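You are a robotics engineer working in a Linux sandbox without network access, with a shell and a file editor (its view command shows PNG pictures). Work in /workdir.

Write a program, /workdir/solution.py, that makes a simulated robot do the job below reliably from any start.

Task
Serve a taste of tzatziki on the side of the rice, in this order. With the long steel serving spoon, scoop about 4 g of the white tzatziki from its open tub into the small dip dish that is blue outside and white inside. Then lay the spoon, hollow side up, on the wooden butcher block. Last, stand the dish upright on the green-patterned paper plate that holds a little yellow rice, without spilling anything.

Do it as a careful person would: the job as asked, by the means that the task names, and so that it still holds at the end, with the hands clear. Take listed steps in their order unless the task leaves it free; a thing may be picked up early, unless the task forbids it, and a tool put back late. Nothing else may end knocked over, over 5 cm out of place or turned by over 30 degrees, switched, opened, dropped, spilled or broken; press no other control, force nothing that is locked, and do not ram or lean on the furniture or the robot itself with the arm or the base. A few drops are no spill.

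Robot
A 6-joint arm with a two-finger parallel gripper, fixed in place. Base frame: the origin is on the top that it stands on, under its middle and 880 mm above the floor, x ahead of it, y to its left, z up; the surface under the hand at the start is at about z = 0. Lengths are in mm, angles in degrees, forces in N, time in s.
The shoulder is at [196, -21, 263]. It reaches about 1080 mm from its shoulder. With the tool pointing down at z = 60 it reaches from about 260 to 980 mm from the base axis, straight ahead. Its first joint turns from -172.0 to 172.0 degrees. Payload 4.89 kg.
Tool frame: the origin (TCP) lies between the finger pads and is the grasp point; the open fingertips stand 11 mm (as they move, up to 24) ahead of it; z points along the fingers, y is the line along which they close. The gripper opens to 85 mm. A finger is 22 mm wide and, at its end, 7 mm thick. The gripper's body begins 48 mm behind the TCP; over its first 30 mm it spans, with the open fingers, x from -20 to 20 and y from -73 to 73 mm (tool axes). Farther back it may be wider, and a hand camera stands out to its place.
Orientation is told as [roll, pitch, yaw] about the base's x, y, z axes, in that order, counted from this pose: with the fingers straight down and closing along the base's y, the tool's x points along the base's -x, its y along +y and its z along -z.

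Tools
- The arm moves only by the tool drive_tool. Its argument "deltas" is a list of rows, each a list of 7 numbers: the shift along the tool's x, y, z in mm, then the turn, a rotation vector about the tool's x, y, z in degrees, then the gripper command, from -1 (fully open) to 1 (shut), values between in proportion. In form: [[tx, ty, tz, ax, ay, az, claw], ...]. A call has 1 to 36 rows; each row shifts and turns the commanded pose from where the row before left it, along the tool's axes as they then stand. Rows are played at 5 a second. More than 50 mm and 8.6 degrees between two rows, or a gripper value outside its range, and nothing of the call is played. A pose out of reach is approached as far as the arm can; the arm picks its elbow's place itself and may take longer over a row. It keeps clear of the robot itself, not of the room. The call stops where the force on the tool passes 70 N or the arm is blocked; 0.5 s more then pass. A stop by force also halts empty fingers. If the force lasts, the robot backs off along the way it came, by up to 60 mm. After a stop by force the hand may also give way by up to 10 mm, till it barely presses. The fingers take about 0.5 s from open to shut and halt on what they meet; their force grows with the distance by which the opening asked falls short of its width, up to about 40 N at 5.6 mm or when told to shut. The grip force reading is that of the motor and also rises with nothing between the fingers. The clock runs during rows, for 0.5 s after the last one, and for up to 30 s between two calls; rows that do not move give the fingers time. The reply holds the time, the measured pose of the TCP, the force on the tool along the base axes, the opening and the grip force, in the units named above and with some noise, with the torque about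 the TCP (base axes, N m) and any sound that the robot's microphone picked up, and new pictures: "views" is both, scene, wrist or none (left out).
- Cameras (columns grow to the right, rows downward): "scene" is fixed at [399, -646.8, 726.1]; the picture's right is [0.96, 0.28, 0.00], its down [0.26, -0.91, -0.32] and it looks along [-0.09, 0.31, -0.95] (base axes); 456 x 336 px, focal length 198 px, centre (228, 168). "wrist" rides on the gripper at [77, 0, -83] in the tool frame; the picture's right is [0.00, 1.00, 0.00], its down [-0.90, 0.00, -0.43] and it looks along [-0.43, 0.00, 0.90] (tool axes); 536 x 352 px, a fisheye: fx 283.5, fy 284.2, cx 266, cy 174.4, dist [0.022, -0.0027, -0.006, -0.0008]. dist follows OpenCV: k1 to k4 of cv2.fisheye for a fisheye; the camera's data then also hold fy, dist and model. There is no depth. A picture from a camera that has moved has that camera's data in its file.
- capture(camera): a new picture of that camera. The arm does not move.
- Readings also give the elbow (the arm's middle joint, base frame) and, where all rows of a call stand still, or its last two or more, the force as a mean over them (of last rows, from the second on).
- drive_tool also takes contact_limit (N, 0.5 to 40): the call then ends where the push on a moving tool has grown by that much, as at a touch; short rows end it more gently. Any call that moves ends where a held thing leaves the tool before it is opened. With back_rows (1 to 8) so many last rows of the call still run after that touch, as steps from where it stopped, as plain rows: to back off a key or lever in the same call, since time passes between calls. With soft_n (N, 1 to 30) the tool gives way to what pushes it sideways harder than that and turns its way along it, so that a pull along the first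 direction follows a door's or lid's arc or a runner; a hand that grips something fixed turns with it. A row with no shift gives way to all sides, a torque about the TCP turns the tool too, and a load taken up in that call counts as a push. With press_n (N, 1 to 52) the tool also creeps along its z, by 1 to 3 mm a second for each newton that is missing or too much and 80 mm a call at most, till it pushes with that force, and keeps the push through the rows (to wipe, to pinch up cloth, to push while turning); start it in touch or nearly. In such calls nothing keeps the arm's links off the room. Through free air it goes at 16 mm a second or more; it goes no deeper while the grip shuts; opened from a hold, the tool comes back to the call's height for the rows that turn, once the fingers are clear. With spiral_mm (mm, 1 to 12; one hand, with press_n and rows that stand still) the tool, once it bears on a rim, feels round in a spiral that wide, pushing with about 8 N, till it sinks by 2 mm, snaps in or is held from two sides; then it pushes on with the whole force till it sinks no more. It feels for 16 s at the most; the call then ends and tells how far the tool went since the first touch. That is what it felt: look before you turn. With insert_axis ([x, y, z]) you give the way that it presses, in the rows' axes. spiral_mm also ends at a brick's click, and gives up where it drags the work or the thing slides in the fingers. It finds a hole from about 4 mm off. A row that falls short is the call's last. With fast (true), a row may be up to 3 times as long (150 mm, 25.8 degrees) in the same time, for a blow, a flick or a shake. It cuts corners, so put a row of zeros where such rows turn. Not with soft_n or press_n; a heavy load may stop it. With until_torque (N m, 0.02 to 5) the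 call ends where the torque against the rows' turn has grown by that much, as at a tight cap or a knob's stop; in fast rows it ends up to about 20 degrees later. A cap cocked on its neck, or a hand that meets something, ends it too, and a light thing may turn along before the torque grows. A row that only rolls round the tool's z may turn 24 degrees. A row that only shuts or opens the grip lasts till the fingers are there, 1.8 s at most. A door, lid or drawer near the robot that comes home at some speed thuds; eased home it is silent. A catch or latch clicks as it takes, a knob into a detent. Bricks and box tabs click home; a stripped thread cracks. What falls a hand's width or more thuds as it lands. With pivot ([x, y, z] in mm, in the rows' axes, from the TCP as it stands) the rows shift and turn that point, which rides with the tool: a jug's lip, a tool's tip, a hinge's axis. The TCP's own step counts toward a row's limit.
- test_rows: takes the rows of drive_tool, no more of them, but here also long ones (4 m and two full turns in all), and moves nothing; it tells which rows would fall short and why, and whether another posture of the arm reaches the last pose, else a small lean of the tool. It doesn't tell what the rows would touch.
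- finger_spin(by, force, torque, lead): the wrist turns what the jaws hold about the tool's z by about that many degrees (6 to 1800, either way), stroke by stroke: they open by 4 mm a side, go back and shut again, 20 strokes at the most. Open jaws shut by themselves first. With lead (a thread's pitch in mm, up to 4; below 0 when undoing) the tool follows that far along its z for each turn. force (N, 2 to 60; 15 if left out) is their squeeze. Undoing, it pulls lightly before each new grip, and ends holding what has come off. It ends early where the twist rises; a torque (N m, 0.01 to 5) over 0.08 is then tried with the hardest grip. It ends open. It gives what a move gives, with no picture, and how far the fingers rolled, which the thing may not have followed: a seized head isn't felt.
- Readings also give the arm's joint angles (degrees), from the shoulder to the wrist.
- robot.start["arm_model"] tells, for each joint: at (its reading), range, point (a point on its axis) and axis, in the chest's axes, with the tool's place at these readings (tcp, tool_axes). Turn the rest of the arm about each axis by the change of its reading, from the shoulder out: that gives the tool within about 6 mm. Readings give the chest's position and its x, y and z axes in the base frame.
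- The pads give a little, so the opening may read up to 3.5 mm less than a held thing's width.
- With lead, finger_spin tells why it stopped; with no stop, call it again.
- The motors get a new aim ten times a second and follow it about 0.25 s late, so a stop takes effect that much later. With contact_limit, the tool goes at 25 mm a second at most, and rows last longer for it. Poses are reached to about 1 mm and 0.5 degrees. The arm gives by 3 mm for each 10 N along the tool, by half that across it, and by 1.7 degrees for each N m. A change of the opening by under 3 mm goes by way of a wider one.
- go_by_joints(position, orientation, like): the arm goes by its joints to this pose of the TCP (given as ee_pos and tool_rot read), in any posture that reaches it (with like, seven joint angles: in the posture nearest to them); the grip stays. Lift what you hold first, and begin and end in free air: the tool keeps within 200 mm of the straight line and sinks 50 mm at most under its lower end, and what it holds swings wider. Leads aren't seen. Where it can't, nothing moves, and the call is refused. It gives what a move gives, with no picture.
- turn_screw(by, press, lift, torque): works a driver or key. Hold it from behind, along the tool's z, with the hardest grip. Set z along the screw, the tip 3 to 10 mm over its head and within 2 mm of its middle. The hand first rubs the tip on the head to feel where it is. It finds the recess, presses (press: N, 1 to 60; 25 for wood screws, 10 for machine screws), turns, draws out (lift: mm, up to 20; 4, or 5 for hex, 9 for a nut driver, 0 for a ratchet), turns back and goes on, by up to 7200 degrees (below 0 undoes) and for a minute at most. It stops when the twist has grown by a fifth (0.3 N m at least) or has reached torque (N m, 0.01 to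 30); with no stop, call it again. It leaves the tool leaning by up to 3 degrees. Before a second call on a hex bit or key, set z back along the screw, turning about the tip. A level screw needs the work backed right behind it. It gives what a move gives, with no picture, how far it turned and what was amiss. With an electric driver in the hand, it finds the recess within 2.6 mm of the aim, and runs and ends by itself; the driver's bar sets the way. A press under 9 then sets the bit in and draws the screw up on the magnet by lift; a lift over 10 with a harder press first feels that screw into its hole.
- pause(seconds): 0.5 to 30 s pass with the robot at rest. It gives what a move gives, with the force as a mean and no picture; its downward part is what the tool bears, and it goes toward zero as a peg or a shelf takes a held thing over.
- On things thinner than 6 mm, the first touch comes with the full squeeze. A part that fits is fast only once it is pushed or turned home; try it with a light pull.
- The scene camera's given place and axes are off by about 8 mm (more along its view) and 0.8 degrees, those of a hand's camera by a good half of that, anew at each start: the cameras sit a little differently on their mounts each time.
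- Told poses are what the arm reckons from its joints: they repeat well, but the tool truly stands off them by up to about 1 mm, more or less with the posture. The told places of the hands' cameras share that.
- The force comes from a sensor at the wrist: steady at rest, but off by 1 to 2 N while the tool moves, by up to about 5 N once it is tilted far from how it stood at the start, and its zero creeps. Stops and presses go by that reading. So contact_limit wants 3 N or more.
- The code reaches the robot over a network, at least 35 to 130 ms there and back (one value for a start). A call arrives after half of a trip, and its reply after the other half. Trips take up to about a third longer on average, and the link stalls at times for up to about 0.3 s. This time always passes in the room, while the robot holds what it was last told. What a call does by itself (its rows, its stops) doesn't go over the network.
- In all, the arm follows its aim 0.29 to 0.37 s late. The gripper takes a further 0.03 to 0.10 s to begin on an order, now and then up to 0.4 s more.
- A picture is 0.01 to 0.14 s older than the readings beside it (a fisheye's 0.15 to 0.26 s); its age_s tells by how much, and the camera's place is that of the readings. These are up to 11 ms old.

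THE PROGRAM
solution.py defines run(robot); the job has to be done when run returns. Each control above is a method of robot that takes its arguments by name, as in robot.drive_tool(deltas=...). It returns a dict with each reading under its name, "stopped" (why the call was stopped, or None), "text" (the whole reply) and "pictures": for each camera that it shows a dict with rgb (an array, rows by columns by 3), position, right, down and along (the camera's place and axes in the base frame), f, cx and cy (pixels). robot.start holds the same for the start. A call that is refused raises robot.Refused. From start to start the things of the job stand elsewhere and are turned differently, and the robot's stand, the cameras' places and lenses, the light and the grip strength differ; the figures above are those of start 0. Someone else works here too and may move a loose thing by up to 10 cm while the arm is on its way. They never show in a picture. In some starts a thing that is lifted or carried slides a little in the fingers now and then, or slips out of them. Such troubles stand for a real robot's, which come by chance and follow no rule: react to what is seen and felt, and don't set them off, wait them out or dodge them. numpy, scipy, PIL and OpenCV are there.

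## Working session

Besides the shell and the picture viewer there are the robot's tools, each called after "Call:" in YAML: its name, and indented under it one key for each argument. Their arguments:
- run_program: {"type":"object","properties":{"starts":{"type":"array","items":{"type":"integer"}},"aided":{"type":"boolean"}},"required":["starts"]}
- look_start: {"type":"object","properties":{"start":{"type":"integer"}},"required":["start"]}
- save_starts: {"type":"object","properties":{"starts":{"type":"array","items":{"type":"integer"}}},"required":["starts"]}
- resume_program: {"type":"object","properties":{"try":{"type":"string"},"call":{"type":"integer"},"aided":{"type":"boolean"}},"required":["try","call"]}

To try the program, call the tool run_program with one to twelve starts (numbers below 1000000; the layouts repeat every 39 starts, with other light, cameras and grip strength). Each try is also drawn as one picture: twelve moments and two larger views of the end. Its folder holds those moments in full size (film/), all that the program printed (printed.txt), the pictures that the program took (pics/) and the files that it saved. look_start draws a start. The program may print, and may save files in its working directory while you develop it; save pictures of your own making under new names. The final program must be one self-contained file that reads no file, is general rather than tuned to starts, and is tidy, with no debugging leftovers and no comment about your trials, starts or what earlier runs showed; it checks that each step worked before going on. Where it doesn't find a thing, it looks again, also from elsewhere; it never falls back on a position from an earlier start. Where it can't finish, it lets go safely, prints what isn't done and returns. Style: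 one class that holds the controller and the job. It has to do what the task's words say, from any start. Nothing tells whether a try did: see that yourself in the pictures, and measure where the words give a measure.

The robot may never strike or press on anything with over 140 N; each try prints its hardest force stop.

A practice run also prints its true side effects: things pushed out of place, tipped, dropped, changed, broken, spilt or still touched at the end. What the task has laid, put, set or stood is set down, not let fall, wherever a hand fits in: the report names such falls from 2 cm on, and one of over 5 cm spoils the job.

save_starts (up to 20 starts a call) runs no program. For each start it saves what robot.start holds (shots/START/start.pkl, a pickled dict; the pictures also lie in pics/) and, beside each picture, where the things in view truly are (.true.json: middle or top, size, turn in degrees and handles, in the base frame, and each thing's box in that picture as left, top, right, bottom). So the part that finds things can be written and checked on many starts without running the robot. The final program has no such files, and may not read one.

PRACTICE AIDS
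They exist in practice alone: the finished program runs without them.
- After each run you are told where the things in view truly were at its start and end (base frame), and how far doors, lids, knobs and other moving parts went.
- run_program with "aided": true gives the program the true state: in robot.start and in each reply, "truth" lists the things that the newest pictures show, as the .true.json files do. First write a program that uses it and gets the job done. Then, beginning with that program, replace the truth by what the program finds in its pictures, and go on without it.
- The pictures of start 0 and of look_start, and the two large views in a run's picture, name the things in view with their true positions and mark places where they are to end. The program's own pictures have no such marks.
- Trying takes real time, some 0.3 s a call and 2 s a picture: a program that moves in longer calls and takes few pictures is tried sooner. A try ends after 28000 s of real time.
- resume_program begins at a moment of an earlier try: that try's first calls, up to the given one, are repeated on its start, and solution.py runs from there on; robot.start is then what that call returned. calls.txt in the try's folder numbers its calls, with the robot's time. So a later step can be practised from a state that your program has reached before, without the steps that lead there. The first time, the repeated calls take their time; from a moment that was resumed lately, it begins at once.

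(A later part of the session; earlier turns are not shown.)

```bash
cd /workdir; cat src/00_head.py src/10_move.py
```

```text
"""Serve a taste of tzatziki: spoon it into the dip dish, lay the spoon on the block, stand the dish by the rice.

Lengths are in mm and angles in degrees. A pose is a 4 x 4 matrix in the base frame, and most
helpers take whole arrays of poses, so that many ways of doing a step are weighed at once.
"""
import cv2
import numpy as np
from scipy import ndimage, optimize
from scipy.spatial.transform import Rotation, Slerp

X, Y, Z = np.eye(3)

# The arm, and the joint ranges in which it keeps clear of itself and of its stand.
SHOULDER = np.array([60.0, 0.0, 263.0])
UPPER_ARM, FOREARM, WRIST_SIDE, WRIST_DROP, HAND_LENGTH = 425.0, 392.2, 133.6, 100.0, 242.0
WRIST_RADIUS = 70.0
JOINT_LOW = np.array([-104, -30, 8, -60, 22, -173])
JOINT_HIGH = np.array([135, 105, 151, 265, 158, 173])
STAND_HALF, STAND_TOP, COLUMN_RADIUS = np.array([160, 140]), 80.0, 100.0
DOWN = np.diag([-1.0, 1.0, -1.0, 1.0])
CAMERA, SIGHT = np.array([77.0, 0.0, -83.0]), np.array([-0.26, 0.0, 0.965])
FINGER_REACH, FINGER_HALF_WIDTH = 24.0, 11.0
OPEN, SHUT = -1.0, 1.0

# Balls (x, y, z, radius) that cover the hand, in the tool frame.
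HAND = np.array([[0, -20, -24, 14], [0, 20, -24, 14], [0, -36, -50, 17], [0, 36, -50, 17], [0, -53, -72, 17],
                 [0, 53, -72, 17], [0, 0, -60, 24], [0, 0, -105, 44], [0, 0, -160, 46], [0, 0, -242, 62],
                 [82, -18, -98, 26], [82, 18, -98, 26], [55, 0, -130, 25]], float)

# The spoon lies along x, hollow side up, with the origin on the table under its middle.
SPOON_EDGE = np.array([[-134, 3, 1], [-128, 8.5, 1], [-98, 8.3, 2], [-74, 7.8, 4.2], [-26, 5.6, 12.2], [-2, 4.6, 16.1],
                       [22, 4.1, 19.4], [49, 4.4, 21], [54, 10, 17], [60, 18, 16], [68, 24.5, 16], [79, 28, 16.5],
                       [90, 28.8, 17], [100, 27.6, 18], [113, 23.2, 18.7], [123.5, 17.2, 19.4], [130.5, 9.2, 20],
                       [133.5, 2, 20]])
SPOON_TIP = np.array([133.5, 0.0, 20.0])
BOWL_MIDDLE = np.array([93.0, 0.0, 17.5])
BOWL_HALF_LENGTH, BOWL_HALF_WIDTH = 40.5, 28.5
SPOON = np.array([[-128, 0, 2, 8], [-95, 0, 4, 8], [-60, 0, 8, 8], [25, 0, 21, 6],
                  [75, 0, 16, 16], [112, 0, 16, 16]], float)

# Radius and height of the rims of the round things, and the heights of what things stand on.
RIMS = {"tub": (55.0, 67.0), "dish": (42.0, 30.0), "plate": (128.0, 26.0), "paper bowl": (90.0, 42.0)}
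DISH, DISH_FLARE = np.array([[0.0, 0.0, 36.0, 42.0]]), 17.0
BLOCK_TOP, PLATE_FLOOR, LADEN_TOP = 60.0, 63.0, 160.0

# Scooping: the spoon's pitch in the tub and on the way; how far past the tub's middle and how low its tip first goes.
DIP_PITCH, CARRY_PITCH, DIP_AHEAD, DIP_HEIGHT = 37.0, 15.0, 34.0, 31.0

# The helping in grams, the least that will do, and how wide the helping is as a dollop in the spoon.
HELPING, ENOUGH, HELPING_WIDTH = 4.0, 2.7, 22.5

# The map of the surroundings: square cells, and levels of the same size above each.
MAP_CELL, MAP_SHAPE, MAP_LEVELS = 10.0, (160, 240), 32
MAP_CELLS = np.dstack([*(MAP_CELL * np.indices(MAP_SHAPE)), np.zeros(MAP_SHAPE)]) - [250, 1200, 0]


def shift(offset):
    """Pose that moves by an offset."""
    offset = np.asarray(offset, float)
    pose = np.tile(np.eye(4), offset.shape[:-1] + (1, 1))
    pose[..., :3, 3] = offset
    return pose


def turn(axis, degrees):
    """Pose that turns about a unit axis through the origin."""
    vector = np.radians(degrees)[..., None] * np.asarray(axis, float)
    pose = np.tile(np.eye(4), vector.shape[:-1] + (1, 1))
    pose[..., :3, :3] = Rotation.from_rotvec(vector.reshape(-1, 3)).as_matrix().reshape(vector.shape[:-1] + (3, 3))
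    return pose


def heading(degrees):
    """Level unit vector."""
    angle = np.radians(degrees)
    return np.stack([np.cos(angle), np.sin(angle), 0 * angle], -1)


def bearing(vector):
    """Direction of a vector as seen from above."""
    return np.degrees(np.arctan2(vector[..., 1], vector[..., 0]))


def roll_of(pose):
    """How far a pose's y axis rises above the level."""
    return np.degrees(np.arcsin(pose[2, 1]))


def level_of(pose):
    """Height of what a lying thing rests on: the table or the block."""
    return BLOCK_TOP * (pose[2, 3] > BLOCK_TOP / 2)


def wrap(degrees):
    return (degrees + 180) % 360 - 180


def length(vector):
    return np.linalg.norm(vector, axis=-1)


def place(poses, points):
    """Every point carried by every pose."""
    return points @ np.swapaxes(poses[..., :3, :3], -1, -2) + poses[..., None, :3, 3]


def combinations(*choices):
    """All combinations of the choices, as one flat array for each."""
    return [grid.ravel().astype(float) for grid in np.meshgrid(*choices, indexing="ij")]


def search(score, candidates, spread):
    """The values that score highest: the best few candidates, bettered by ever finer trials about them."""
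    scatter = np.random.default_rng(0).normal(size=(120, len(spread))) * spread
    for scale in (1, 1, 0.6, 0.35, 0.2):
        leaders = candidates[np.argsort(-score(candidates))[:5]]
        candidates = np.concatenate([leaders, (leaders[:, None] + scale * scatter).reshape(-1, len(spread))])
    return candidates[score(candidates).argmax()]


def joints(poses):
    """Joint angles for tool poses, with the elbow up; NaN where they are out of reach."""
    x, z = poses[..., :3, 0], poses[..., :3, 2]
    wrist = poses[..., :3, 3] - HAND_LENGTH * z - SHOULDER
    with np.errstate(invalid="ignore", divide="ignore"):
        base = np.radians(bearing(wrist)) - np.arcsin(WRIST_SIDE / length(wrist[..., :2]))
        ahead = heading(np.degrees(base))
        sway = np.arccos((z * np.cross(Z, ahead)).sum(-1))
        lean = np.arctan2(-(z * ahead).sum(-1), -z[..., 2])
        out = (wrist * ahead).sum(-1) - WRIST_DROP * np.cos(lean)
        up = wrist[..., 2] + WRIST_DROP * np.sin(lean)
        elbow = np.arccos((out ** 2 + up ** 2 - UPPER_ARM ** 2 - FOREARM ** 2) / (2 * UPPER_ARM * FOREARM))
    shoulder = np.arctan2(out, up) - np.arctan2(FOREARM * np.sin(elbow), UPPER_ARM + FOREARM * np.cos(elbow))
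    zero = np.sin(lean)[..., None] * Z - np.cos(lean)[..., None] * ahead
    roll = np.arctan2((x * np.cross(z, zero)).sum(-1), (x * zero).sum(-1))
    return np.degrees(np.stack([base, shoulder, elbow, shoulder + elbow - lean, sway, roll], -1))


def wrist_housings(poses):
    """Middles of the two joints at the forearm's end, for tool poses."""
    base, shoulder, elbow = np.moveaxis(np.nan_to_num(joints(poses))[..., :3], -1, 0)
    up, out, _ = np.moveaxis(UPPER_ARM * heading(shoulder) + FOREARM * heading(shoulder + elbow), -1, 0)
    end = SHOULDER + out[..., None] * heading(base) + up[..., None] * Z
    return np.stack([end, end + WRIST_SIDE * heading(base + 90)], -2)


def slack(poses):
    """Degrees left to the nearest joint limit along each run of poses; below zero it can't be followed."""
    q = joints(poses)
    left = np.minimum(q - JOINT_LOW, JOINT_HIGH - q).min(-1)
    left = np.minimum(left, np.maximum(q[..., 1] + 13, 15 - q[..., 0]))
    left = np.nan_to_num(left, nan=-90.0).min(-1)
    return np.where((np.abs(np.diff(q[..., 5], axis=-1)) > 180).any(-1), -90.0, left)


def project(shot, points):
    """Pixel (column, row) of points in a picture of the fisheye camera."""
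    local = (points - shot["pose"][:3, 3]) @ shot["pose"][:3, :3]
    off_axis = np.maximum(np.hypot(local[..., 0], local[..., 1]), 1e-6)
    angle = np.minimum(np.arctan2(off_axis, local[..., 2]), 1.35)
    radius = angle * np.polyval([*shot["dist"][::-1], 1.0], angle ** 2) / off_axis
    return local[..., :2] * radius[..., None] * shot["focal"] + shot["centre"]


def unproject(shot, pixels, height):
    """Points at the given height that show at these pixels."""
    flat = (np.asarray(pixels, float) - shot["centre"]) / shot["focal"]
    radius = np.maximum(length(flat), 1e-9)
    angle = radius
    for _ in range(6):
        angle = radius / np.polyval([*shot["dist"][::-1], 1.0], angle ** 2)
    rays = np.concatenate([flat * (np.sin(angle) / radius)[..., None], np.cos(angle)[..., None]], -1)
    rays, eye = rays @ shot["pose"][:3, :3].T, shot["pose"][:3, 3]
    return eye + rays * ((height - eye[2]) / rays[..., 2])[..., None]


def sample(image, pixels):
    """Values of an image at a two-dimensional array of pixels; zero outside it."""
    return cv2.remap(image, pixels.astype(np.float32), None, cv2.INTER_LINEAR)


def plane(middle, half, cell, height):
    """Square grid of points about a middle; its first index runs along x and its second along y."""
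    steps = np.arange(-round(half / cell), round(half / cell) + 1) * cell
    x, y = np.meshgrid(middle[0] + steps, middle[1] + steps, indexing="ij")
    return np.stack([x, y, np.full_like(x, height)], -1)


class TzatzikiServer:
    """Drives the arm, finds the things with the wrist camera and does the job."""

    def __init__(self, robot):
        self.robot = robot
        self.reading = robot.start
        self.claw = OPEN
        self.held = None
        self.fit_for_work = self.troubled = False
        self.seat = self.grasp = np.eye(4)
        self.camera_fix = np.eye(4)
        self.shots, self.bumps = [], []
        self.room = np.full(MAP_SHAPE + (MAP_LEVELS,), 200.0)
        self.where = {}
        self.spoon, self.lain = None, []
        self.tip_height = DIP_HEIGHT
        self.load = self.served = 0.0
        self.dips = self.pours = self.mishaps = 0

    # ---------------------------------------------------------------- moving

    @property
    def pose(self):
        pose = shift(self.reading["ee_pos"])
        pose[:3, :3] = Rotation.from_euler("xyz", self.reading["tool_rot"], degrees=True).as_matrix()
        return pose @ DOWN

    def rows(self, poses, speed, spin):
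        """Rows that lead through the poses at an even pace, in mm and degrees a second."""
        poses = np.concatenate([self.pose[None], np.reshape(poses, (-1, 4, 4))])
        turns = Rotation.from_matrix(poses[:, :3, :3])
        seconds = np.maximum(length(np.diff(poses[:, :3, 3], axis=0)) / speed,
                             np.degrees((turns[:-1].inv() * turns[1:]).magnitude()) / spin)
        times = np.concatenate([[0], np.cumsum(seconds + 1e-6)])
        ticks = np.linspace(0, times[-1], int(np.ceil(times[-1] * 5)) + 1)
        points = np.stack([np.interp(ticks, times, poses[:, axis, 3]) for axis in range(3)], -1)
        turns = Slerp(times, turns)(ticks)
        moves = turns[:-1].inv().apply(np.diff(points, axis=0))
        twists = (turns[:-1].inv() * turns[1:]).as_rotvec(degrees=True)
        return np.column_stack([moves, twists, np.full(len(moves), self.claw)]).tolist()

    def follow(self, poses, speed=200, spin=40, touch=None):
        """Move through the poses. With touch (N), stop at such a push and tell whether it came."""
        rows = self.rows(poses, speed, spin) + [[0.0] * 6 + [self.claw]]
        options = {"contact_limit": touch} if touch else {}
        for part in np.array_split(rows, -(-len(rows) // 36)):
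            self.reading = self.robot.drive_tool(deltas=part.tolist(), views="none", **options)
            self.check_hold()
            if "out of reach" in self.reading["text"]:
                raise RuntimeError("the arm fell short of a pose")
            if self.reading["stopped"]:
                if touch:
                    return True
                raise RuntimeError("the arm was stopped: " + self.reading["stopped"])
        return False

    def wait(self, seconds):
        self.reading = self.robot.pause(seconds=seconds)
        self.check_hold()

    def set_claw(self, claw):
        self.claw = claw
        self.reading = self.robot.drive_tool(deltas=[[0.0] * 6 + [claw]] * 3, views="none")

    def check_hold(self):
        """If the fingers have lost their thing, expect it on whatever is under them and break off."""
        if self.held and self.reading["width"] < 0.6:
            name, pose = self.held, self.pose @ np.linalg.inv(self.grasp)
            spot = [*pose[:2, 3], self.on_block(pose[:3, 3]) * BLOCK_TOP]
            self.note_resting(shift(spot) @ turn(Z, bearing(pose[:3, 0])))
            raise RuntimeError(f"the {name} slipped out of the fingers")

    def note_resting(self, pose):
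        """Remember that the thing has left the hand for this pose."""
        if self.held == "spoon":
            self.spoon, self.load = pose, 0.0
        else:
            self.where[self.held] = pose[:3, 3]
        self.held = None

    def allowed(self, poses):
        """Whether the robot itself agrees that it can follow the poses from where it stands."""
        rows = self.rows(poses, 1000, 150)
        try:
            return "short" not in self.robot.test_rows(deltas=rows)["text"]
        except self.robot.Refused:
            return True

    def clearance(self, poses, balls):
        """Least gap between the mapped things and the wrist or the balls that ride on each run of poses."""
        wrist = wrist_housings(poses)
        points = np.concatenate([place(poses, balls[:, :3]), wrist], -2)
        cells = np.moveaxis((points - MAP_CELLS[0, 0]) / MAP_CELL - Z / 2, -1, 0)
        above = np.maximum(cells[2] - MAP_LEVELS + 1, 0) * MAP_CELL
        gaps = ndimage.map_coordinates(self.room, cells, order=1, mode="nearest") + above
        gaps[..., -2:] = np.minimum(gaps[..., -2:], wrist[..., 2])
        return (gaps - np.append(balls[:, 3], [WRIST_RADIUS, WRIST_RADIUS])).min((-1, -2))

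    @staticmethod
    def carried(grasp, balls):
        """Balls that cover the hand and a thing held in this grasp, in the tool frame."""
        return np.vstack([HAND, np.column_stack([place(np.linalg.inv(grasp), balls[:, :3]), balls[:, 3]])])

    def body(self):
        """Balls that cover the hand as it is now."""
        if self.held:
            return self.carried(self.grasp, SPOON if self.held == "spoon" else DISH)
        return np.vstack([HAND, [[0, -40, 5, 14], [0, 40, 5, 14]]])

    @staticmethod
    def routes(start, goal):
        """Ways round the base from one pose to another that keep the tool's tilt, and the detour of each."""
        share = np.linspace(0, 1, 25)
        bump = np.minimum(1, 5 * np.minimum(share, 1 - share))
        lift, pull = combinations([0, 30, 60, 100, 160, 240], [0, 50, 120, 250, -80, -180])
        first, last = joints(start), joints(goal)
        expected = np.nan_to_num((last[0] - last[5]) - (first[0] - first[5]))
        change = Rotation.from_matrix(goal[:3, :3] @ start[:3, :3].T).as_quat()
        yaw = expected + wrap(np.degrees(2 * np.arctan2(change[2], change[3])) - expected)
        ends = Rotation.from_matrix([start[:3, :3], (turn(Z, -yaw) @ goal)[:3, :3]])
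        attitude = np.tile(np.eye(4), (len(share), 1, 1))
        attitude[:, :3, :3] = Slerp([0, 1], ends)(share).as_matrix()
        a, b = start[:3, 3] - SHOULDER, goal[:3, 3] - SHOULDER
        angle = bearing(a) + share * (bearing(b) - bearing(a))
        radius = length(a[:2]) + share * (length(b[:2]) - length(a[:2])) - pull[:, None] * np.sin(np.pi * share)
        height = a[2] + share * (b[2] - a[2]) + lift[:, None] * bump
        points = SHOULDER + radius[..., None] * heading(angle) + height[..., None] * Z
        return shift(points) @ turn(Z, yaw * share) @ attitude, lift + 0.7 * np.abs(pull)

    def route(self, run):
        """The best way through free air to the start of a run that the arm can then follow, if there is one."""
        routes, detour = self.routes(self.pose, run[0])
        left = slack(routes[:, 1:])
        gap = self.clearance(routes[:, 2:-2], self.body())
        cost = detour + 12 * np.maximum(0, 30 - gap) + 10 * np.maximum(0, 4 - left)
        cost[left < min(-1, slack(routes[0, :1]))] = np.inf
        for best in np.argsort(cost)[:4]:
            if np.isfinite(cost[best]) and self.allowed(np.concatenate([routes[best, 1:], run])):
                return routes[best, 1:]
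        return None

    def strain(self, runs, balls):
        """Cost of each run of tool poses for coming near joint limits or things; infinite out of reach."""
        left, gap = slack(runs), self.clearance(runs, balls)
        cost = 3 * np.maximum(0, 14 - left) + 3 * np.maximum(0, 25 - gap) + 10 * np.maximum(0, 3 - gap)
        for bump in self.bumps:
            cost += 5 * np.maximum(0, 40 - length(place(runs[:, -1], HAND[:, :3]) - place(bump, HAND[:, :3])).mean(-1))
        return np.where(left < 0, np.inf, cost)

    def approach(self, runs, cost):
        """Go to the start of the cheapest run that can be reached and followed, and tell which it is."""
        cost = cost + 0.06 * np.nan_to_num(np.abs(joints(runs[:, 0]) - joints(self.pose))).max(-1)
        order = [best for best in np.argsort(cost)[:25] if np.isfinite(cost[best])]
        for best in order:
            way = self.route(runs[best])
            if way is not None:
                self.follow(way, *((130, 30) if self.held else (220, 40)))
                return best
        if self.held or not order:
            raise RuntimeError("there is no way to the next pose")
        self.go_by_joints(runs[order[0], 0])
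        return order[0]

    def go_to(self, run):
        """Go to the start of a run."""
        self.approach(run[None], np.zeros(1))

    def go_by_joints(self, goal):
        orientation = Rotation.from_matrix((goal @ DOWN)[:3, :3]).as_euler("xyz", degrees=True)
        self.reading = self.robot.go_by_joints(position=goal[:3, 3].tolist(), orientation=orientation.tolist(),
                                               like=np.insert(joints(goal), 2, 0.0).tolist())

    def rise(self, height):
        """Lift the hand, drawing it toward the base where the arm would not reach otherwise."""
        inward = -heading(bearing(self.pose[:3, 3] - SHOULDER))
        goals = shift(height * Z + np.array([0, 10, 25, 50, 90, -20, -50])[:, None] * inward) @ self.pose
        self.follow(goals[np.argmax(np.minimum(slack(goals[:, None]), 0))], 80)

    # ---------------------------------------------------------------- taking pictures

    def shoot(self):
        """Take a wrist picture with the arm at rest."""
        picture = self.robot.capture(camera="wrist")["pictures"]["wrist"]
        told = shift(picture["position"])
        axes = np.column_stack([picture["right"], picture["down"], picture["along"]])
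        told[:3, :3] = Rotation.from_matrix(axes).as_matrix()
        return {"rgb": np.asarray(picture["rgb"], np.float32), "told": told, "pose": told @ self.camera_fix,
                "focal": np.array([picture["f"], picture["fy"]]), "centre": np.array([picture["cx"], picture["cy"]]),
                "dist": np.array(picture["dist"]), "width": self.reading["width"], "hidden": []}

    def look_from_above(self, angle, radius, lean=0):
        """Add a wide picture from high over the table."""
        goal = shift(SHOULDER * [1, 1, 0] + radius * heading(angle) + 410 * Z) @ turn(Z, angle) @ turn(Y, lean) @ DOWN
        if slack(goal[None]) > 0:
            self.go_to(goal[None])
            self.shots.append(self.shoot())

    def look_at(self, target, distance, earlier=(), dislike=np.zeros_like):
        """A close picture of a point, from as steeply above as is handy and from another side than the earlier ones.

        dislike gives a cost for each yaw of the hand.
        """
        yaws, leans, sides = combinations(np.arange(0, 360, 15), [0, 15, 30, 45], np.arange(0, 360, 45))
        attitudes = turn(heading(sides), leans) @ turn(Z, yaws) @ DOWN
        poses = shift(target) @ attitudes @ shift(-distance * SIGHT - CAMERA)
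        eyes = place(poses, CAMERA[None])[:, 0]
        cost = self.strain(poses[:, None], self.body() + [0, 0, 0, 15]) + 0.3 * leans + dislike(yaws)
        cost += np.degrees(np.arccos(np.clip((eyes[:, 2] - target[2]) / distance, -1, 1)))
        for shot in earlier:
            cost += 120 * np.maximum(0, 0.55 - length(eyes - shot["pose"][:3, 3]) / distance)
        self.approach(poses[:, None], cost)
        return self.shoot()
```

```bash
cd /workdir; cat src/20_see.py
```

```text
    # ---------------------------------------------------------------- seeing: surroundings

    @staticmethod
    def brightness(shot, blur=0.7):
        return np.log(cv2.GaussianBlur(shot["rgb"].mean(-1), (0, 0), blur) + 12)

    @staticmethod
    def in_sight(shot):
        """Mask of the picture without the fingers."""
        rows, columns = np.indices(shot["rgb"].shape[:2])
        aside = np.abs(columns - shot["centre"][0])
        gap = 2.3 * shot["width"] / 2 - 22
        top = 218 - 0.25 * (85 - shot["width"])
        above, between = rows < top + 1.2 * np.maximum(0, aside - gap - 75), (aside < gap) & (rows < 325)
        return (above | between).astype(np.float32)

    @staticmethod
    def wood(shot):
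        """Mask of the block's orange brown."""
        red, green, blue = np.moveaxis(cv2.GaussianBlur(shot["rgb"], (0, 0), 1.0), -1, 0)
        mask = ((red > 1.3 * green) & (green > 1.35 * blue) & (red > 2.3 * blue) & (red > 30)).astype(np.uint8)
        mask = cv2.morphologyEx(mask, cv2.MORPH_CLOSE, np.ones((3, 3), np.uint8))
        return cv2.morphologyEx(mask, cv2.MORPH_OPEN, np.ones((9, 9), np.uint8)).astype(np.float32)

    def bare(self, shot):
        """Mask of the wide, smooth, grey stretches: bare table or floor."""
        colour = np.log(cv2.GaussianBlur(shot["rgb"], (0, 0), 1.3) + 12)
        steep = np.hypot(cv2.Sobel(colour, -1, 1, 0), cv2.Sobel(colour, -1, 0, 1)).max(-1) / 8
        smooth = (steep < 0.024) & (np.ptp(colour, axis=-1) < 0.35) & (self.in_sight(shot) > 0)
        labels, _ = ndimage.label(ndimage.binary_opening(smooth, iterations=3))
        areas = np.bincount(labels.ravel())
        levels = np.bincount(labels.ravel(), colour.mean(-1).ravel()) / np.maximum(areas, 1)
        areas[0] = 0
        wide = (areas > 2500) & (levels < levels[areas.argmax()] + 0.4)
        return ndimage.binary_dilation(wide[labels], iterations=2).astype(np.float32)

    def map_block(self):
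        """Mark the map's cells that lie within the block, and those in which its top lies bare."""
        cells = MAP_CELLS + BLOCK_TOP * Z
        seen, wooden = 0, 0
        for shot in self.shots:
            pixels, sight = project(shot, cells), self.in_sight(shot)
            weight = ((shot["pose"][2, 3] - BLOCK_TOP) / length(cells - shot["pose"][:3, 3])) ** 6
            seen = seen + weight * sample(sight, pixels)
            wooden = wooden + weight * sample(self.wood(shot) * sight, pixels)
        wooden = ndimage.binary_opening((wooden > 0.6 * seen) & (seen > 0.03), iterations=2)
        labels, _ = ndimage.label(wooden)
        areas = np.bincount(labels.ravel()) * MAP_CELL ** 2
        areas[0] = 0
        if areas.max() < 200 ** 2:
            return False
        self.free_wood = labels == areas.argmax()
        near = length(cells - cells[self.free_wood].mean(0)) < 560
        patches = np.argwhere((areas[labels] > 60 ** 2) & near)[:, ::-1].astype(np.float32)
        outline = cv2.boxPoints(cv2.minAreaRect(patches))
        self.block = cv2.fillPoly(np.zeros(MAP_SHAPE, np.uint8), [outline.round().astype(np.int32)], 1) > 0
        self.wooden = wooden
        return True

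    def on_block(self, points):
        """Whether points lie within the block, as seen from above."""
        cells = np.clip(np.round((points - MAP_CELLS[0, 0])[..., :2] / MAP_CELL), 0, np.subtract(MAP_SHAPE, 1))
        return self.block[tuple(np.moveaxis(cells.astype(int), -1, 0))]

    def map_heights(self):
        """Carve away the space through which a picture shows table or block; what is left stands in the way."""
        levels = np.arange(0.5, MAP_LEVELS) * MAP_CELL
        cells = (MAP_CELLS[:, :, None] + levels[:, None] * Z).reshape(MAP_SHAPE[0], -1, 3)
        seen, empty = np.zeros(cells.shape[:2]), np.zeros(cells.shape[:2], bool)
        for shot in self.shots:
            pixels, sight = project(shot, cells), self.in_sight(shot)
            seen += sample(sight, pixels)
            empty |= sample(self.bare(shot), pixels) > 0.9
            empty |= (sample(self.wood(shot) * sight, pixels) > 0.9) & (cells[..., 2] > BLOCK_TOP)
        solid = (~empty & (seen > np.where(cells[..., 2] < 40, 0.9, 1.9))).reshape(MAP_SHAPE + (MAP_LEVELS,))
        heights = np.logical_and.accumulate(solid, axis=2).sum(2) * MAP_CELL
        laden = ndimage.binary_opening(self.block & ~self.wooden, iterations=3)
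        heights = np.where(ndimage.binary_dilation(self.block, iterations=6), np.minimum(heights, LADEN_TOP), heights)
        heights[self.block] = np.where(laden, np.maximum(heights, BLOCK_TOP + 45), BLOCK_TOP)[self.block]
        heights[(np.abs(MAP_CELLS[..., :2]) <= STAND_HALF).all(-1)] = STAND_TOP
        heights[length(MAP_CELLS[..., :2] - SHOULDER[:2]) < COLUMN_RADIUS] = MAP_LEVELS * MAP_CELL
        self.heights = heights

    def map_room(self, without=None):
        """Work out how far each point of the map is from the things, but for the one that is being handled."""
        self.relief = self.heights.copy()
        for name, (radius, top) in RIMS.items():
            if name in self.where and name != without:
                self.relief[length(MAP_CELLS[..., :2] - self.where[name][:2]) < radius + 2] = self.where[name][2] + top
        solid = self.relief[..., None] > np.arange(0.5, MAP_LEVELS) * MAP_CELL
        self.room = ndimage.distance_transform_edt(~solid, sampling=MAP_CELL) - MAP_CELL / 2

    def erase(self, points, radius):
        """Take a thing that has been found out of the carved map."""
        near = (length(MAP_CELLS[..., None, :2] - points[:, :2]) < radius).any(-1)
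        self.heights[near] = np.where(self.block, BLOCK_TOP, 0.0)[near]

    def match_wood(self, first, second, middle):
        """Pairs of pixels that show the same bit of the block's grain in two pictures."""
        grid = plane(middle, 150, 1.0, BLOCK_TOP)
        shots = first, second
        views = [sample(self.brightness(shot), project(shot, grid)) for shot in shots]
        both = np.minimum(*[sample(self.wood(shot) * self.in_sight(shot), project(shot, grid)) for shot in shots])
        pairs = []
        for i, j in zip(*(c.astype(int) for c in combinations(range(40, 265, 22), range(40, 265, 22)))):
            if both[i - 32:i + 33, j - 32:j + 33].mean() < 0.97:
                continue
            likeness = cv2.matchTemplate(views[1][i - 38:i + 39, j - 38:j + 39], views[0][i - 20:i + 21, j - 20:j + 21],
                                         cv2.TM_CCOEFF_NORMED)
            likeness = cv2.resize(likeness, None, fx=5, fy=5, interpolation=cv2.INTER_CUBIC)
            peak = np.array(np.unravel_index(likeness.argmax(), likeness.shape))
            if likeness.max() > 0.75:
                pairs.append([project(first, grid[i, j]), project(second, grid[i, j] + [*((peak - 2) / 5 - 18), 0])])
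        return np.reshape(pairs, (-1, 2, 2))

    def fit_camera(self, shots, middle):
        """Correct the camera's place on the hand so that all pictures agree on the block's grain."""
        matches = [(a, b, self.match_wood(a, b, middle))
                   for k, a in enumerate(shots) for b in shots[k + 1:] + self.shots]

        def correction(values):
            pose = shift(values[:3])
            pose[:3, :3] = Rotation.from_rotvec(values[3:6], degrees=True).as_matrix()
            return pose

        def misfit(values):
            fix, top = correction(values), BLOCK_TOP + values[6]
            gaps = [unproject({**a, "pose": a["told"] @ fix}, pairs[:, 0], top)
                    - unproject({**b, "pose": b["told"] @ fix}, pairs[:, 1], top) for a, b, pairs in matches]
            return np.concatenate([np.concatenate(gaps)[:, :2].ravel(), values / [3, 3, 3, 0.3, 0.3, 0.3, 0.1]])

        if sum(len(pairs) for _, _, pairs in matches) < 20:
            return False
        fit = optimize.least_squares(misfit, np.zeros(7), loss="soft_l1")
        self.camera_fix = correction(fit.x)
        self.dbg = fit
        for shot in self.shots + shots:
            shot["pose"] = shot["told"] @ self.camera_fix
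        return True
```

```bash
cd /workdir; cat src/30_find.py
```

```text
    # ---------------------------------------------------------------- seeing: the things of the job

    def top_view(self, shot, grid):
        """Brightness of a picture laid on a level grid, and how well each point of it is seen."""
        pixels = project(shot, grid)
        steepness = (shot["pose"][2, 3] - grid[..., 2]) / length(grid - shot["pose"][:3, 3])
        sight = cv2.fillPoly(self.in_sight(shot), shot["hidden"], 0) if shot["hidden"] else self.in_sight(shot)
        sight = sample(cv2.erode(sight, np.ones((7, 7)), borderValue=0), pixels)
        return sample(self.brightness(shot), pixels), (sight * (steepness > 0.45) * steepness ** 3).astype(np.float32)

    def find_rim(self, name, shots, middle, reach, cell, skip=()):
        """Middle of the best ring of the thing's size that is bright within, and how clear it is (up to 1)."""
        radius, top = RIMS[name]
        grid = plane(middle, reach + radius + 3 * cell, cell, middle[2] + top)
        spokes = plane([0, 0], radius + 3 * cell, cell, 0)
        ring = np.exp(-0.5 * ((length(spokes) - radius) / (0.7 * cell)) ** 2).astype(np.float32)
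        ring /= ring.sum()
        outward = (spokes / np.maximum(length(spokes), 1)[..., None]).astype(np.float32)
        total, weight = 0, 0
        for shot in shots:
            view, sight = self.top_view(shot, grid)
            slopes = np.stack(np.gradient(view), -1)
            slopes *= (sight / (length(slopes) + 0.012 * cell))[..., None]
            total = total - sum(cv2.filter2D(slopes[..., k], -1, ring * outward[..., k], borderType=0) for k in (0, 1))
            weight = weight + cv2.filter2D(sight, -1, ring, borderType=0)
        score = total / (weight + min(0.15, 0.06 * len(shots))) * (length(grid[..., :2] - middle[:2]) <= reach)
        for spot in skip:
            score[length(grid[..., :2] - spot[:2]) < 25] = 0
        best = np.unravel_index(score.argmax(), score.shape)
        return grid[best] - top * Z, score[best]

    def fit_rim(self, name, shots, middle):
        """The ring's middle to a fraction of a pixel."""
        radius, top = RIMS[name]
        spokes, steps = heading(np.arange(0, 360, 4.0)), np.arange(-5, 5.1, 0.25)
        for _ in range(2):
            points, weights = [], []
            rays = middle + top * Z + spokes[:, None] * (radius + steps)[:, None]
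            for shot in shots:
                view, sight = self.top_view(shot, rays)
                fall = -np.gradient(ndimage.gaussian_filter1d(view, 2, axis=1), axis=1)
                points.append(rays[np.arange(len(spokes)), fall.argmax(1), :2])
                weights.append((sight.min(1) > 0) * np.clip(fall.max(1) / 0.02, 0, 1))
            points, weights = np.concatenate(points), np.concatenate(weights)
            fit = optimize.least_squares(lambda c: weights * (length(points - c) - radius), middle[:2],
                                         loss="cauchy", f_scale=0.7)
            middle = np.append(fit.x, middle[2])
        self.dbg = np.median((length(points - fit.x) - radius)[weights > .5])
        return middle

    def shows_blue_rim(self, shot, middle):
        """Whether a picture shows the blue rim of the upright dish near a point."""
        radius, top = RIMS["dish"]
        colour = np.log(cv2.GaussianBlur(shot["rgb"], (0, 0), 0.7) + 12)
        blue = (colour[..., 2] - colour[..., 0]) * self.in_sight(shot)
        middles, spokes = plane(middle, 15, 1.0, middle[2] + top).reshape(-1, 1, 3), heading(np.arange(0, 360, 5.0))
        rim, inside = (sample(blue, project(shot, middles + size * spokes)) for size in (radius, radius - 4))
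        self.dbg = (rim - inside).mean(1).max()
        return (rim - inside).mean(1).max() > 0.08

    def spoon_shapes(self, shots, middle, reach, cell, level):
        """Poses in which the spoon's shape covers a colourless thing that stands out, the best first, and how well."""
        grid = plane(middle, reach + 140, cell, level + 13)
        odd, steel, weight = 0, 0, 0.05
        for shot in shots:
            view, sight = self.top_view(shot, grid)
            pixels = project(shot, grid)
            tint = sample(np.ptp(np.log(cv2.GaussianBlur(shot["rgb"], (0, 0), 1.0) + 25), axis=-1), pixels)
            grey = np.clip((0.6 - tint) / 0.3, 0, 1)
            if level:
                unlike = grey
            else:
                wood = sample(cv2.dilate(self.wood(shot), np.ones((5, 5))), pixels) > 0.5
                table = ~wood & (sight > 0)
                view[wood] = np.median(view[table]) if table.any() else 0
                ground = cv2.medianBlur((40 * view).astype(np.uint8), 2 * round(55 / cell) + 1) / 40
                unlike = np.maximum(np.clip((np.abs(view - ground) - 0.05) / 0.25, 0, 1), 1 - grey) * ~wood
            odd, steel, weight = odd + sight * unlike, steel + sight * unlike * grey, weight + sight
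        odd, steel = (odd / weight).astype(np.float32), (steel / weight).astype(np.float32)

        def mean(image, part):
            return cv2.filter2D(image, -1, (part / part.sum()).astype(np.float32), borderType=0)

        covers, yaws = np.zeros(odd.shape), np.zeros(odd.shape)
        for yaw in np.arange(0, 360, cell):
            x, y, _ = np.moveaxis(plane([0, 0], 155, cell, 0) @ turn(Z, yaw)[:3, :3], -1, 0)
            out = np.hypot((x - BOWL_MIDDLE[0]) / BOWL_HALF_LENGTH, y / BOWL_HALF_WIDTH)
            aside = np.abs(y) - np.interp(x, SPOON_EDGE[:, 0], SPOON_EDGE[:, 1])
            bowl = mean(steel, out < 1) - mean(odd, (out > 1.2) & (out < 1.5) & (x > 65))
            handle = (mean(steel, (x > -134) & (x < 52) & (aside < 0))
                      - mean(odd, (x > -152) & (x < 42) & (aside < 18) & ((aside > 6) | (x < -140))))
            cover = np.sqrt(np.maximum(bowl, 0) * np.maximum(handle, 0))
            yaws[cover > covers] = yaw
            covers = np.maximum(covers, cover)
        covers *= (length(grid[..., :2] - SHOULDER[:2]) < 1180) & (bearing(grid - SHOULDER) > JOINT_LOW[0])
        covers *= np.clip((1000 - length(grid - middle)) / 280, 0, 1)
        covers *= (self.on_block(grid) == bool(level)) & ~(np.abs(grid[..., :2]) < STAND_HALF).all(-1)
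        peaks = (covers == ndimage.maximum_filter(covers, round(50 / cell))) & (covers > 0)
        order = np.argsort(-covers[peaks])
        return shift(grid[peaks][order] - 13 * Z) @ turn(Z, yaws[peaks][order]), covers[peaks][order]

    def find_spoon(self, shots, middle, reach, cell, level, skip=()):
        """Pose of the thing that is most like the spoon in shape and edges, and how like it is (up to 1)."""
        found = []
        for pose, cover in zip(*self.spoon_shapes(shots, middle, reach, cell, level)):
            if len(found) < 2 * cell and all(length(pose[:3, 3] - spot) > 40 for spot in skip):
                pose = self.fit_spoon(shots, pose)[0]
                found.append((pose, cover ** 0.25 * max(self.spoon_clarity(shots, pose), 0) ** 0.75))
        return max(found, key=lambda entry: entry[1], default=(shift(middle), 0.0))

    def spoon_clarity(self, shots, pose):
        """How much better the outlines of both bowl and handle lie on edges than a line round them does."""
        points, normals = self.spoon_outline()
        bowl, handle = (self.edge_match(shots, points[part], normals[part])(pose[None])[0]
                        for part in (points[:, 0] > 50, points[:, 0] <= 50))
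        return np.sqrt(bowl * handle) - self.edge_match(shots, points + 6.5 * normals, normals)(pose[None])[0]

    @staticmethod
    def spoon_outline():
        """Points on the spoon's edge, with the level directions that lead off it."""
        way = np.concatenate([[0], np.cumsum(length(np.diff(SPOON_EDGE, axis=0)))])
        steps = np.concatenate([np.arange(14, 180, 6), np.arange(194, way[-1], 3.2)])
        behind, points, ahead = (np.column_stack([np.interp(steps + d, way, axis) for axis in SPOON_EDGE.T])
                                 for d in (-2, 0, 2))
        normals = np.cross(Z, ahead - behind)
        normals /= length(normals)[:, None]
        return np.vstack([points, points * [1, -1, 1]]), np.vstack([normals, normals * [1, -1, 1]])

    def edge_match(self, shots, points, normals):
        """A function that tells for poses of the spoon how much of this outline lies on edges (up to 1)."""
        views = [(shot, self.brightness(shot), self.in_sight(shot)) for shot in shots]

        def match(poses):
            total, weight = 0, 1e-6
            for shot, image, sight in views:
                inside, outside = (project(shot, place(poses, points + step * normals)) for step in (-0.9, 0.9))
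                step, seen = np.abs(sample(image, inside) - sample(image, outside)), sample(sight, outside)
                total, weight = total + (seen * step / (step + 0.15)).sum(-1), weight + seen.sum(-1)
            return total / np.maximum(weight, 0.5 * len(points))
        return match

    def fit_spoon(self, shots, near):
        """Lay the lying spoon's outline on its edges in the pictures; it takes two to tell whether it has rolled."""
        middle = (near @ [0, 0, 15, 1])[:3]
        flat = shift([*middle[:2], level_of(near)]) @ turn(Z, bearing(near[:3, 0]))
        match = self.edge_match(shots, *self.spoon_outline())

        def poses(values):
            x, y, yaw, roll = values.T
            height = 15 + 6 * np.abs(np.sin(np.radians(roll)))
            return flat @ shift(np.column_stack([x, y, height])) @ turn(Z, yaw) @ turn(X, roll) @ shift(-15 * Z)

        steps = np.linspace(-7, 7, 9)
        rolls, leeway = ([-17, 0, 17], 4) if len(shots) > 1 else (roll_of(near), 0)
        best = search(lambda values: match(poses(values)) - 0.0006 * np.abs(values[:, 3]),
                      np.column_stack(combinations(steps, steps, steps / 2.2, rolls)), [0.9, 0.9, 0.4, leeway])
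        return poses(best[None])[0], match(poses(best[None]))[0]

    def refit_grasp(self, shot):
        """Correct how the spoon sits in the fingers, where it may have slid, tipped or rolled."""
        points, normals = self.spoon_outline()
        ahead = points[:, 0] > 5
        match = self.edge_match([shot], points[ahead], normals[ahead])
        pinch = shift(self.grasp[:3, 3] + 14 * self.grasp[:3, 2])
        spoon = self.pose @ np.linalg.inv(self.grasp)

        def slips(values):
            return (pinch @ shift(values[:, :3]) @ turn(Y, values[:, 3]) @ turn(Z, values[:, 4]) @ turn(X, values[:, 5])
                    @ np.linalg.inv(pinch))

        def score(values):
            return match(spoon @ slips(values)) - 0.025 * np.log1p(length(values * [0.7, 2, 1, 0.3, 1, 0.2]))

        sagged = np.degrees(np.arcsin((self.grasp @ np.linalg.inv(self.seat))[2, 0]))
        pitches = 0.8 * np.arange(np.floor(-(max(sagged, 0) + 3) / 0.8), 42)
        candidates = combinations(np.arange(-14, 15, 2), 0, 0, pitches, [-1.6, -0.8, 0, 0.8, 1.6], [-15, 0, 15])
        best = search(score, np.column_stack(candidates), [1, 0.3, 0.7, 0.6, 0.3, 3])
        self.grasp = np.linalg.inv(slips(best[None])[0]) @ self.grasp
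        rim = project(shot, place(self.pose @ np.linalg.inv(self.grasp), points[points[:, 0] > 50]))
        shot["hidden"] = [cv2.convexHull(rim.round().astype(np.int32))]
        self.dbg = (best, match(spoon @ slips(best[None]))[0])

    def find_dollop(self, shot, middle, possible):
        """Middle and width of a round dollop near a point, and how clear it is (up to 1)."""
        sight = middle - shot["pose"][:3, 3]
        facing = shift(middle) @ turn(Z, bearing(sight)) @ turn(Y, -np.degrees(np.arccos(-sight[2] / length(sight))))
        grid = place(facing, plane([0, 0], 48, 0.5, 0))
        view = sample(self.brightness(shot, 0.6), project(shot, grid))
        slopes = np.stack(np.gradient(view), -1)
        slopes /= length(slopes)[..., None] + 0.008
        spokes = plane([0, 0], 28, 0.5, 0)
        outward = spokes / np.maximum(length(spokes), 1)[..., None]
        best = (middle, 0.0, 0.0)
        for radius in np.arange(5, 25, 0.25):
            ring = np.exp(-0.5 * ((length(spokes) - radius) / 0.55) ** 2)
            kernels = (ring[..., None] * outward / ring.sum()).astype(np.float32)
            score = -sum(cv2.filter2D(slopes[..., k], -1, kernels[..., k]) for k in (0, 1))
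            score *= possible(grid, radius) * min(1, (radius / 11) ** 0.5)
            if score.max() > best[2]:
                best = (grid.reshape(-1, 3)[score.argmax()], 2 * radius, score.max())
        return best

    def weigh_load(self, shot):
        """Grams of tzatziki in the spoon, going by the width of the dollop that gathers behind its tip."""
        spoon = self.pose @ np.linalg.inv(self.grasp)
        middle, tip = place(spoon, np.array([[116.0, 0, 17], SPOON_TIP]))
        pixel = length(middle - shot["pose"][:3, 3]) / shot["focal"][0]

        def possible(grid, radius):
            seen_at = length(project(shot, grid) - project(shot, tip)) * pixel
            return (length(grid - middle) < 16) & (np.abs(seen_at - radius - 2) < 7) & (radius < 19)

        _, width, score = self.find_dollop(shot, middle, possible)
        self.dbg = (width, score)
        return HELPING * (width / HELPING_WIDTH) ** 2.7 if score > max(0.58, 0.46 + 0.0055 * width) else 0.0

    def shows_dollop(self, shot):
        """Whether a picture shows a dollop in the dish."""
        middle = self.where["dish"] + 8 * Z
        found = self.find_dollop(shot, middle, lambda grid, size: (length(grid - middle) < 34 - size) & (size < 18))
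        self.dbg = found[1:]
        return found[2] > 0.52

    def find_rice(self, shots, plate):
        """Points of the plate's floor on which rice lies."""
        grid = plane(plate, 92, 2.0, PLATE_FLOOR + 3)
        yellow, weight = 0, 1e-3
        for shot in shots:
            sight = self.top_view(shot, grid)[1]
            red, green, blue = np.moveaxis(sample(shot["rgb"], project(shot, grid)), -1, 0)
            yellow, weight = yellow + sight * (np.minimum(red, green) > 1.35 * blue + 8), weight + sight
        return grid[(yellow > 0.45 * weight) & (length(grid[..., :2] - plate[:2]) < 90)]
```

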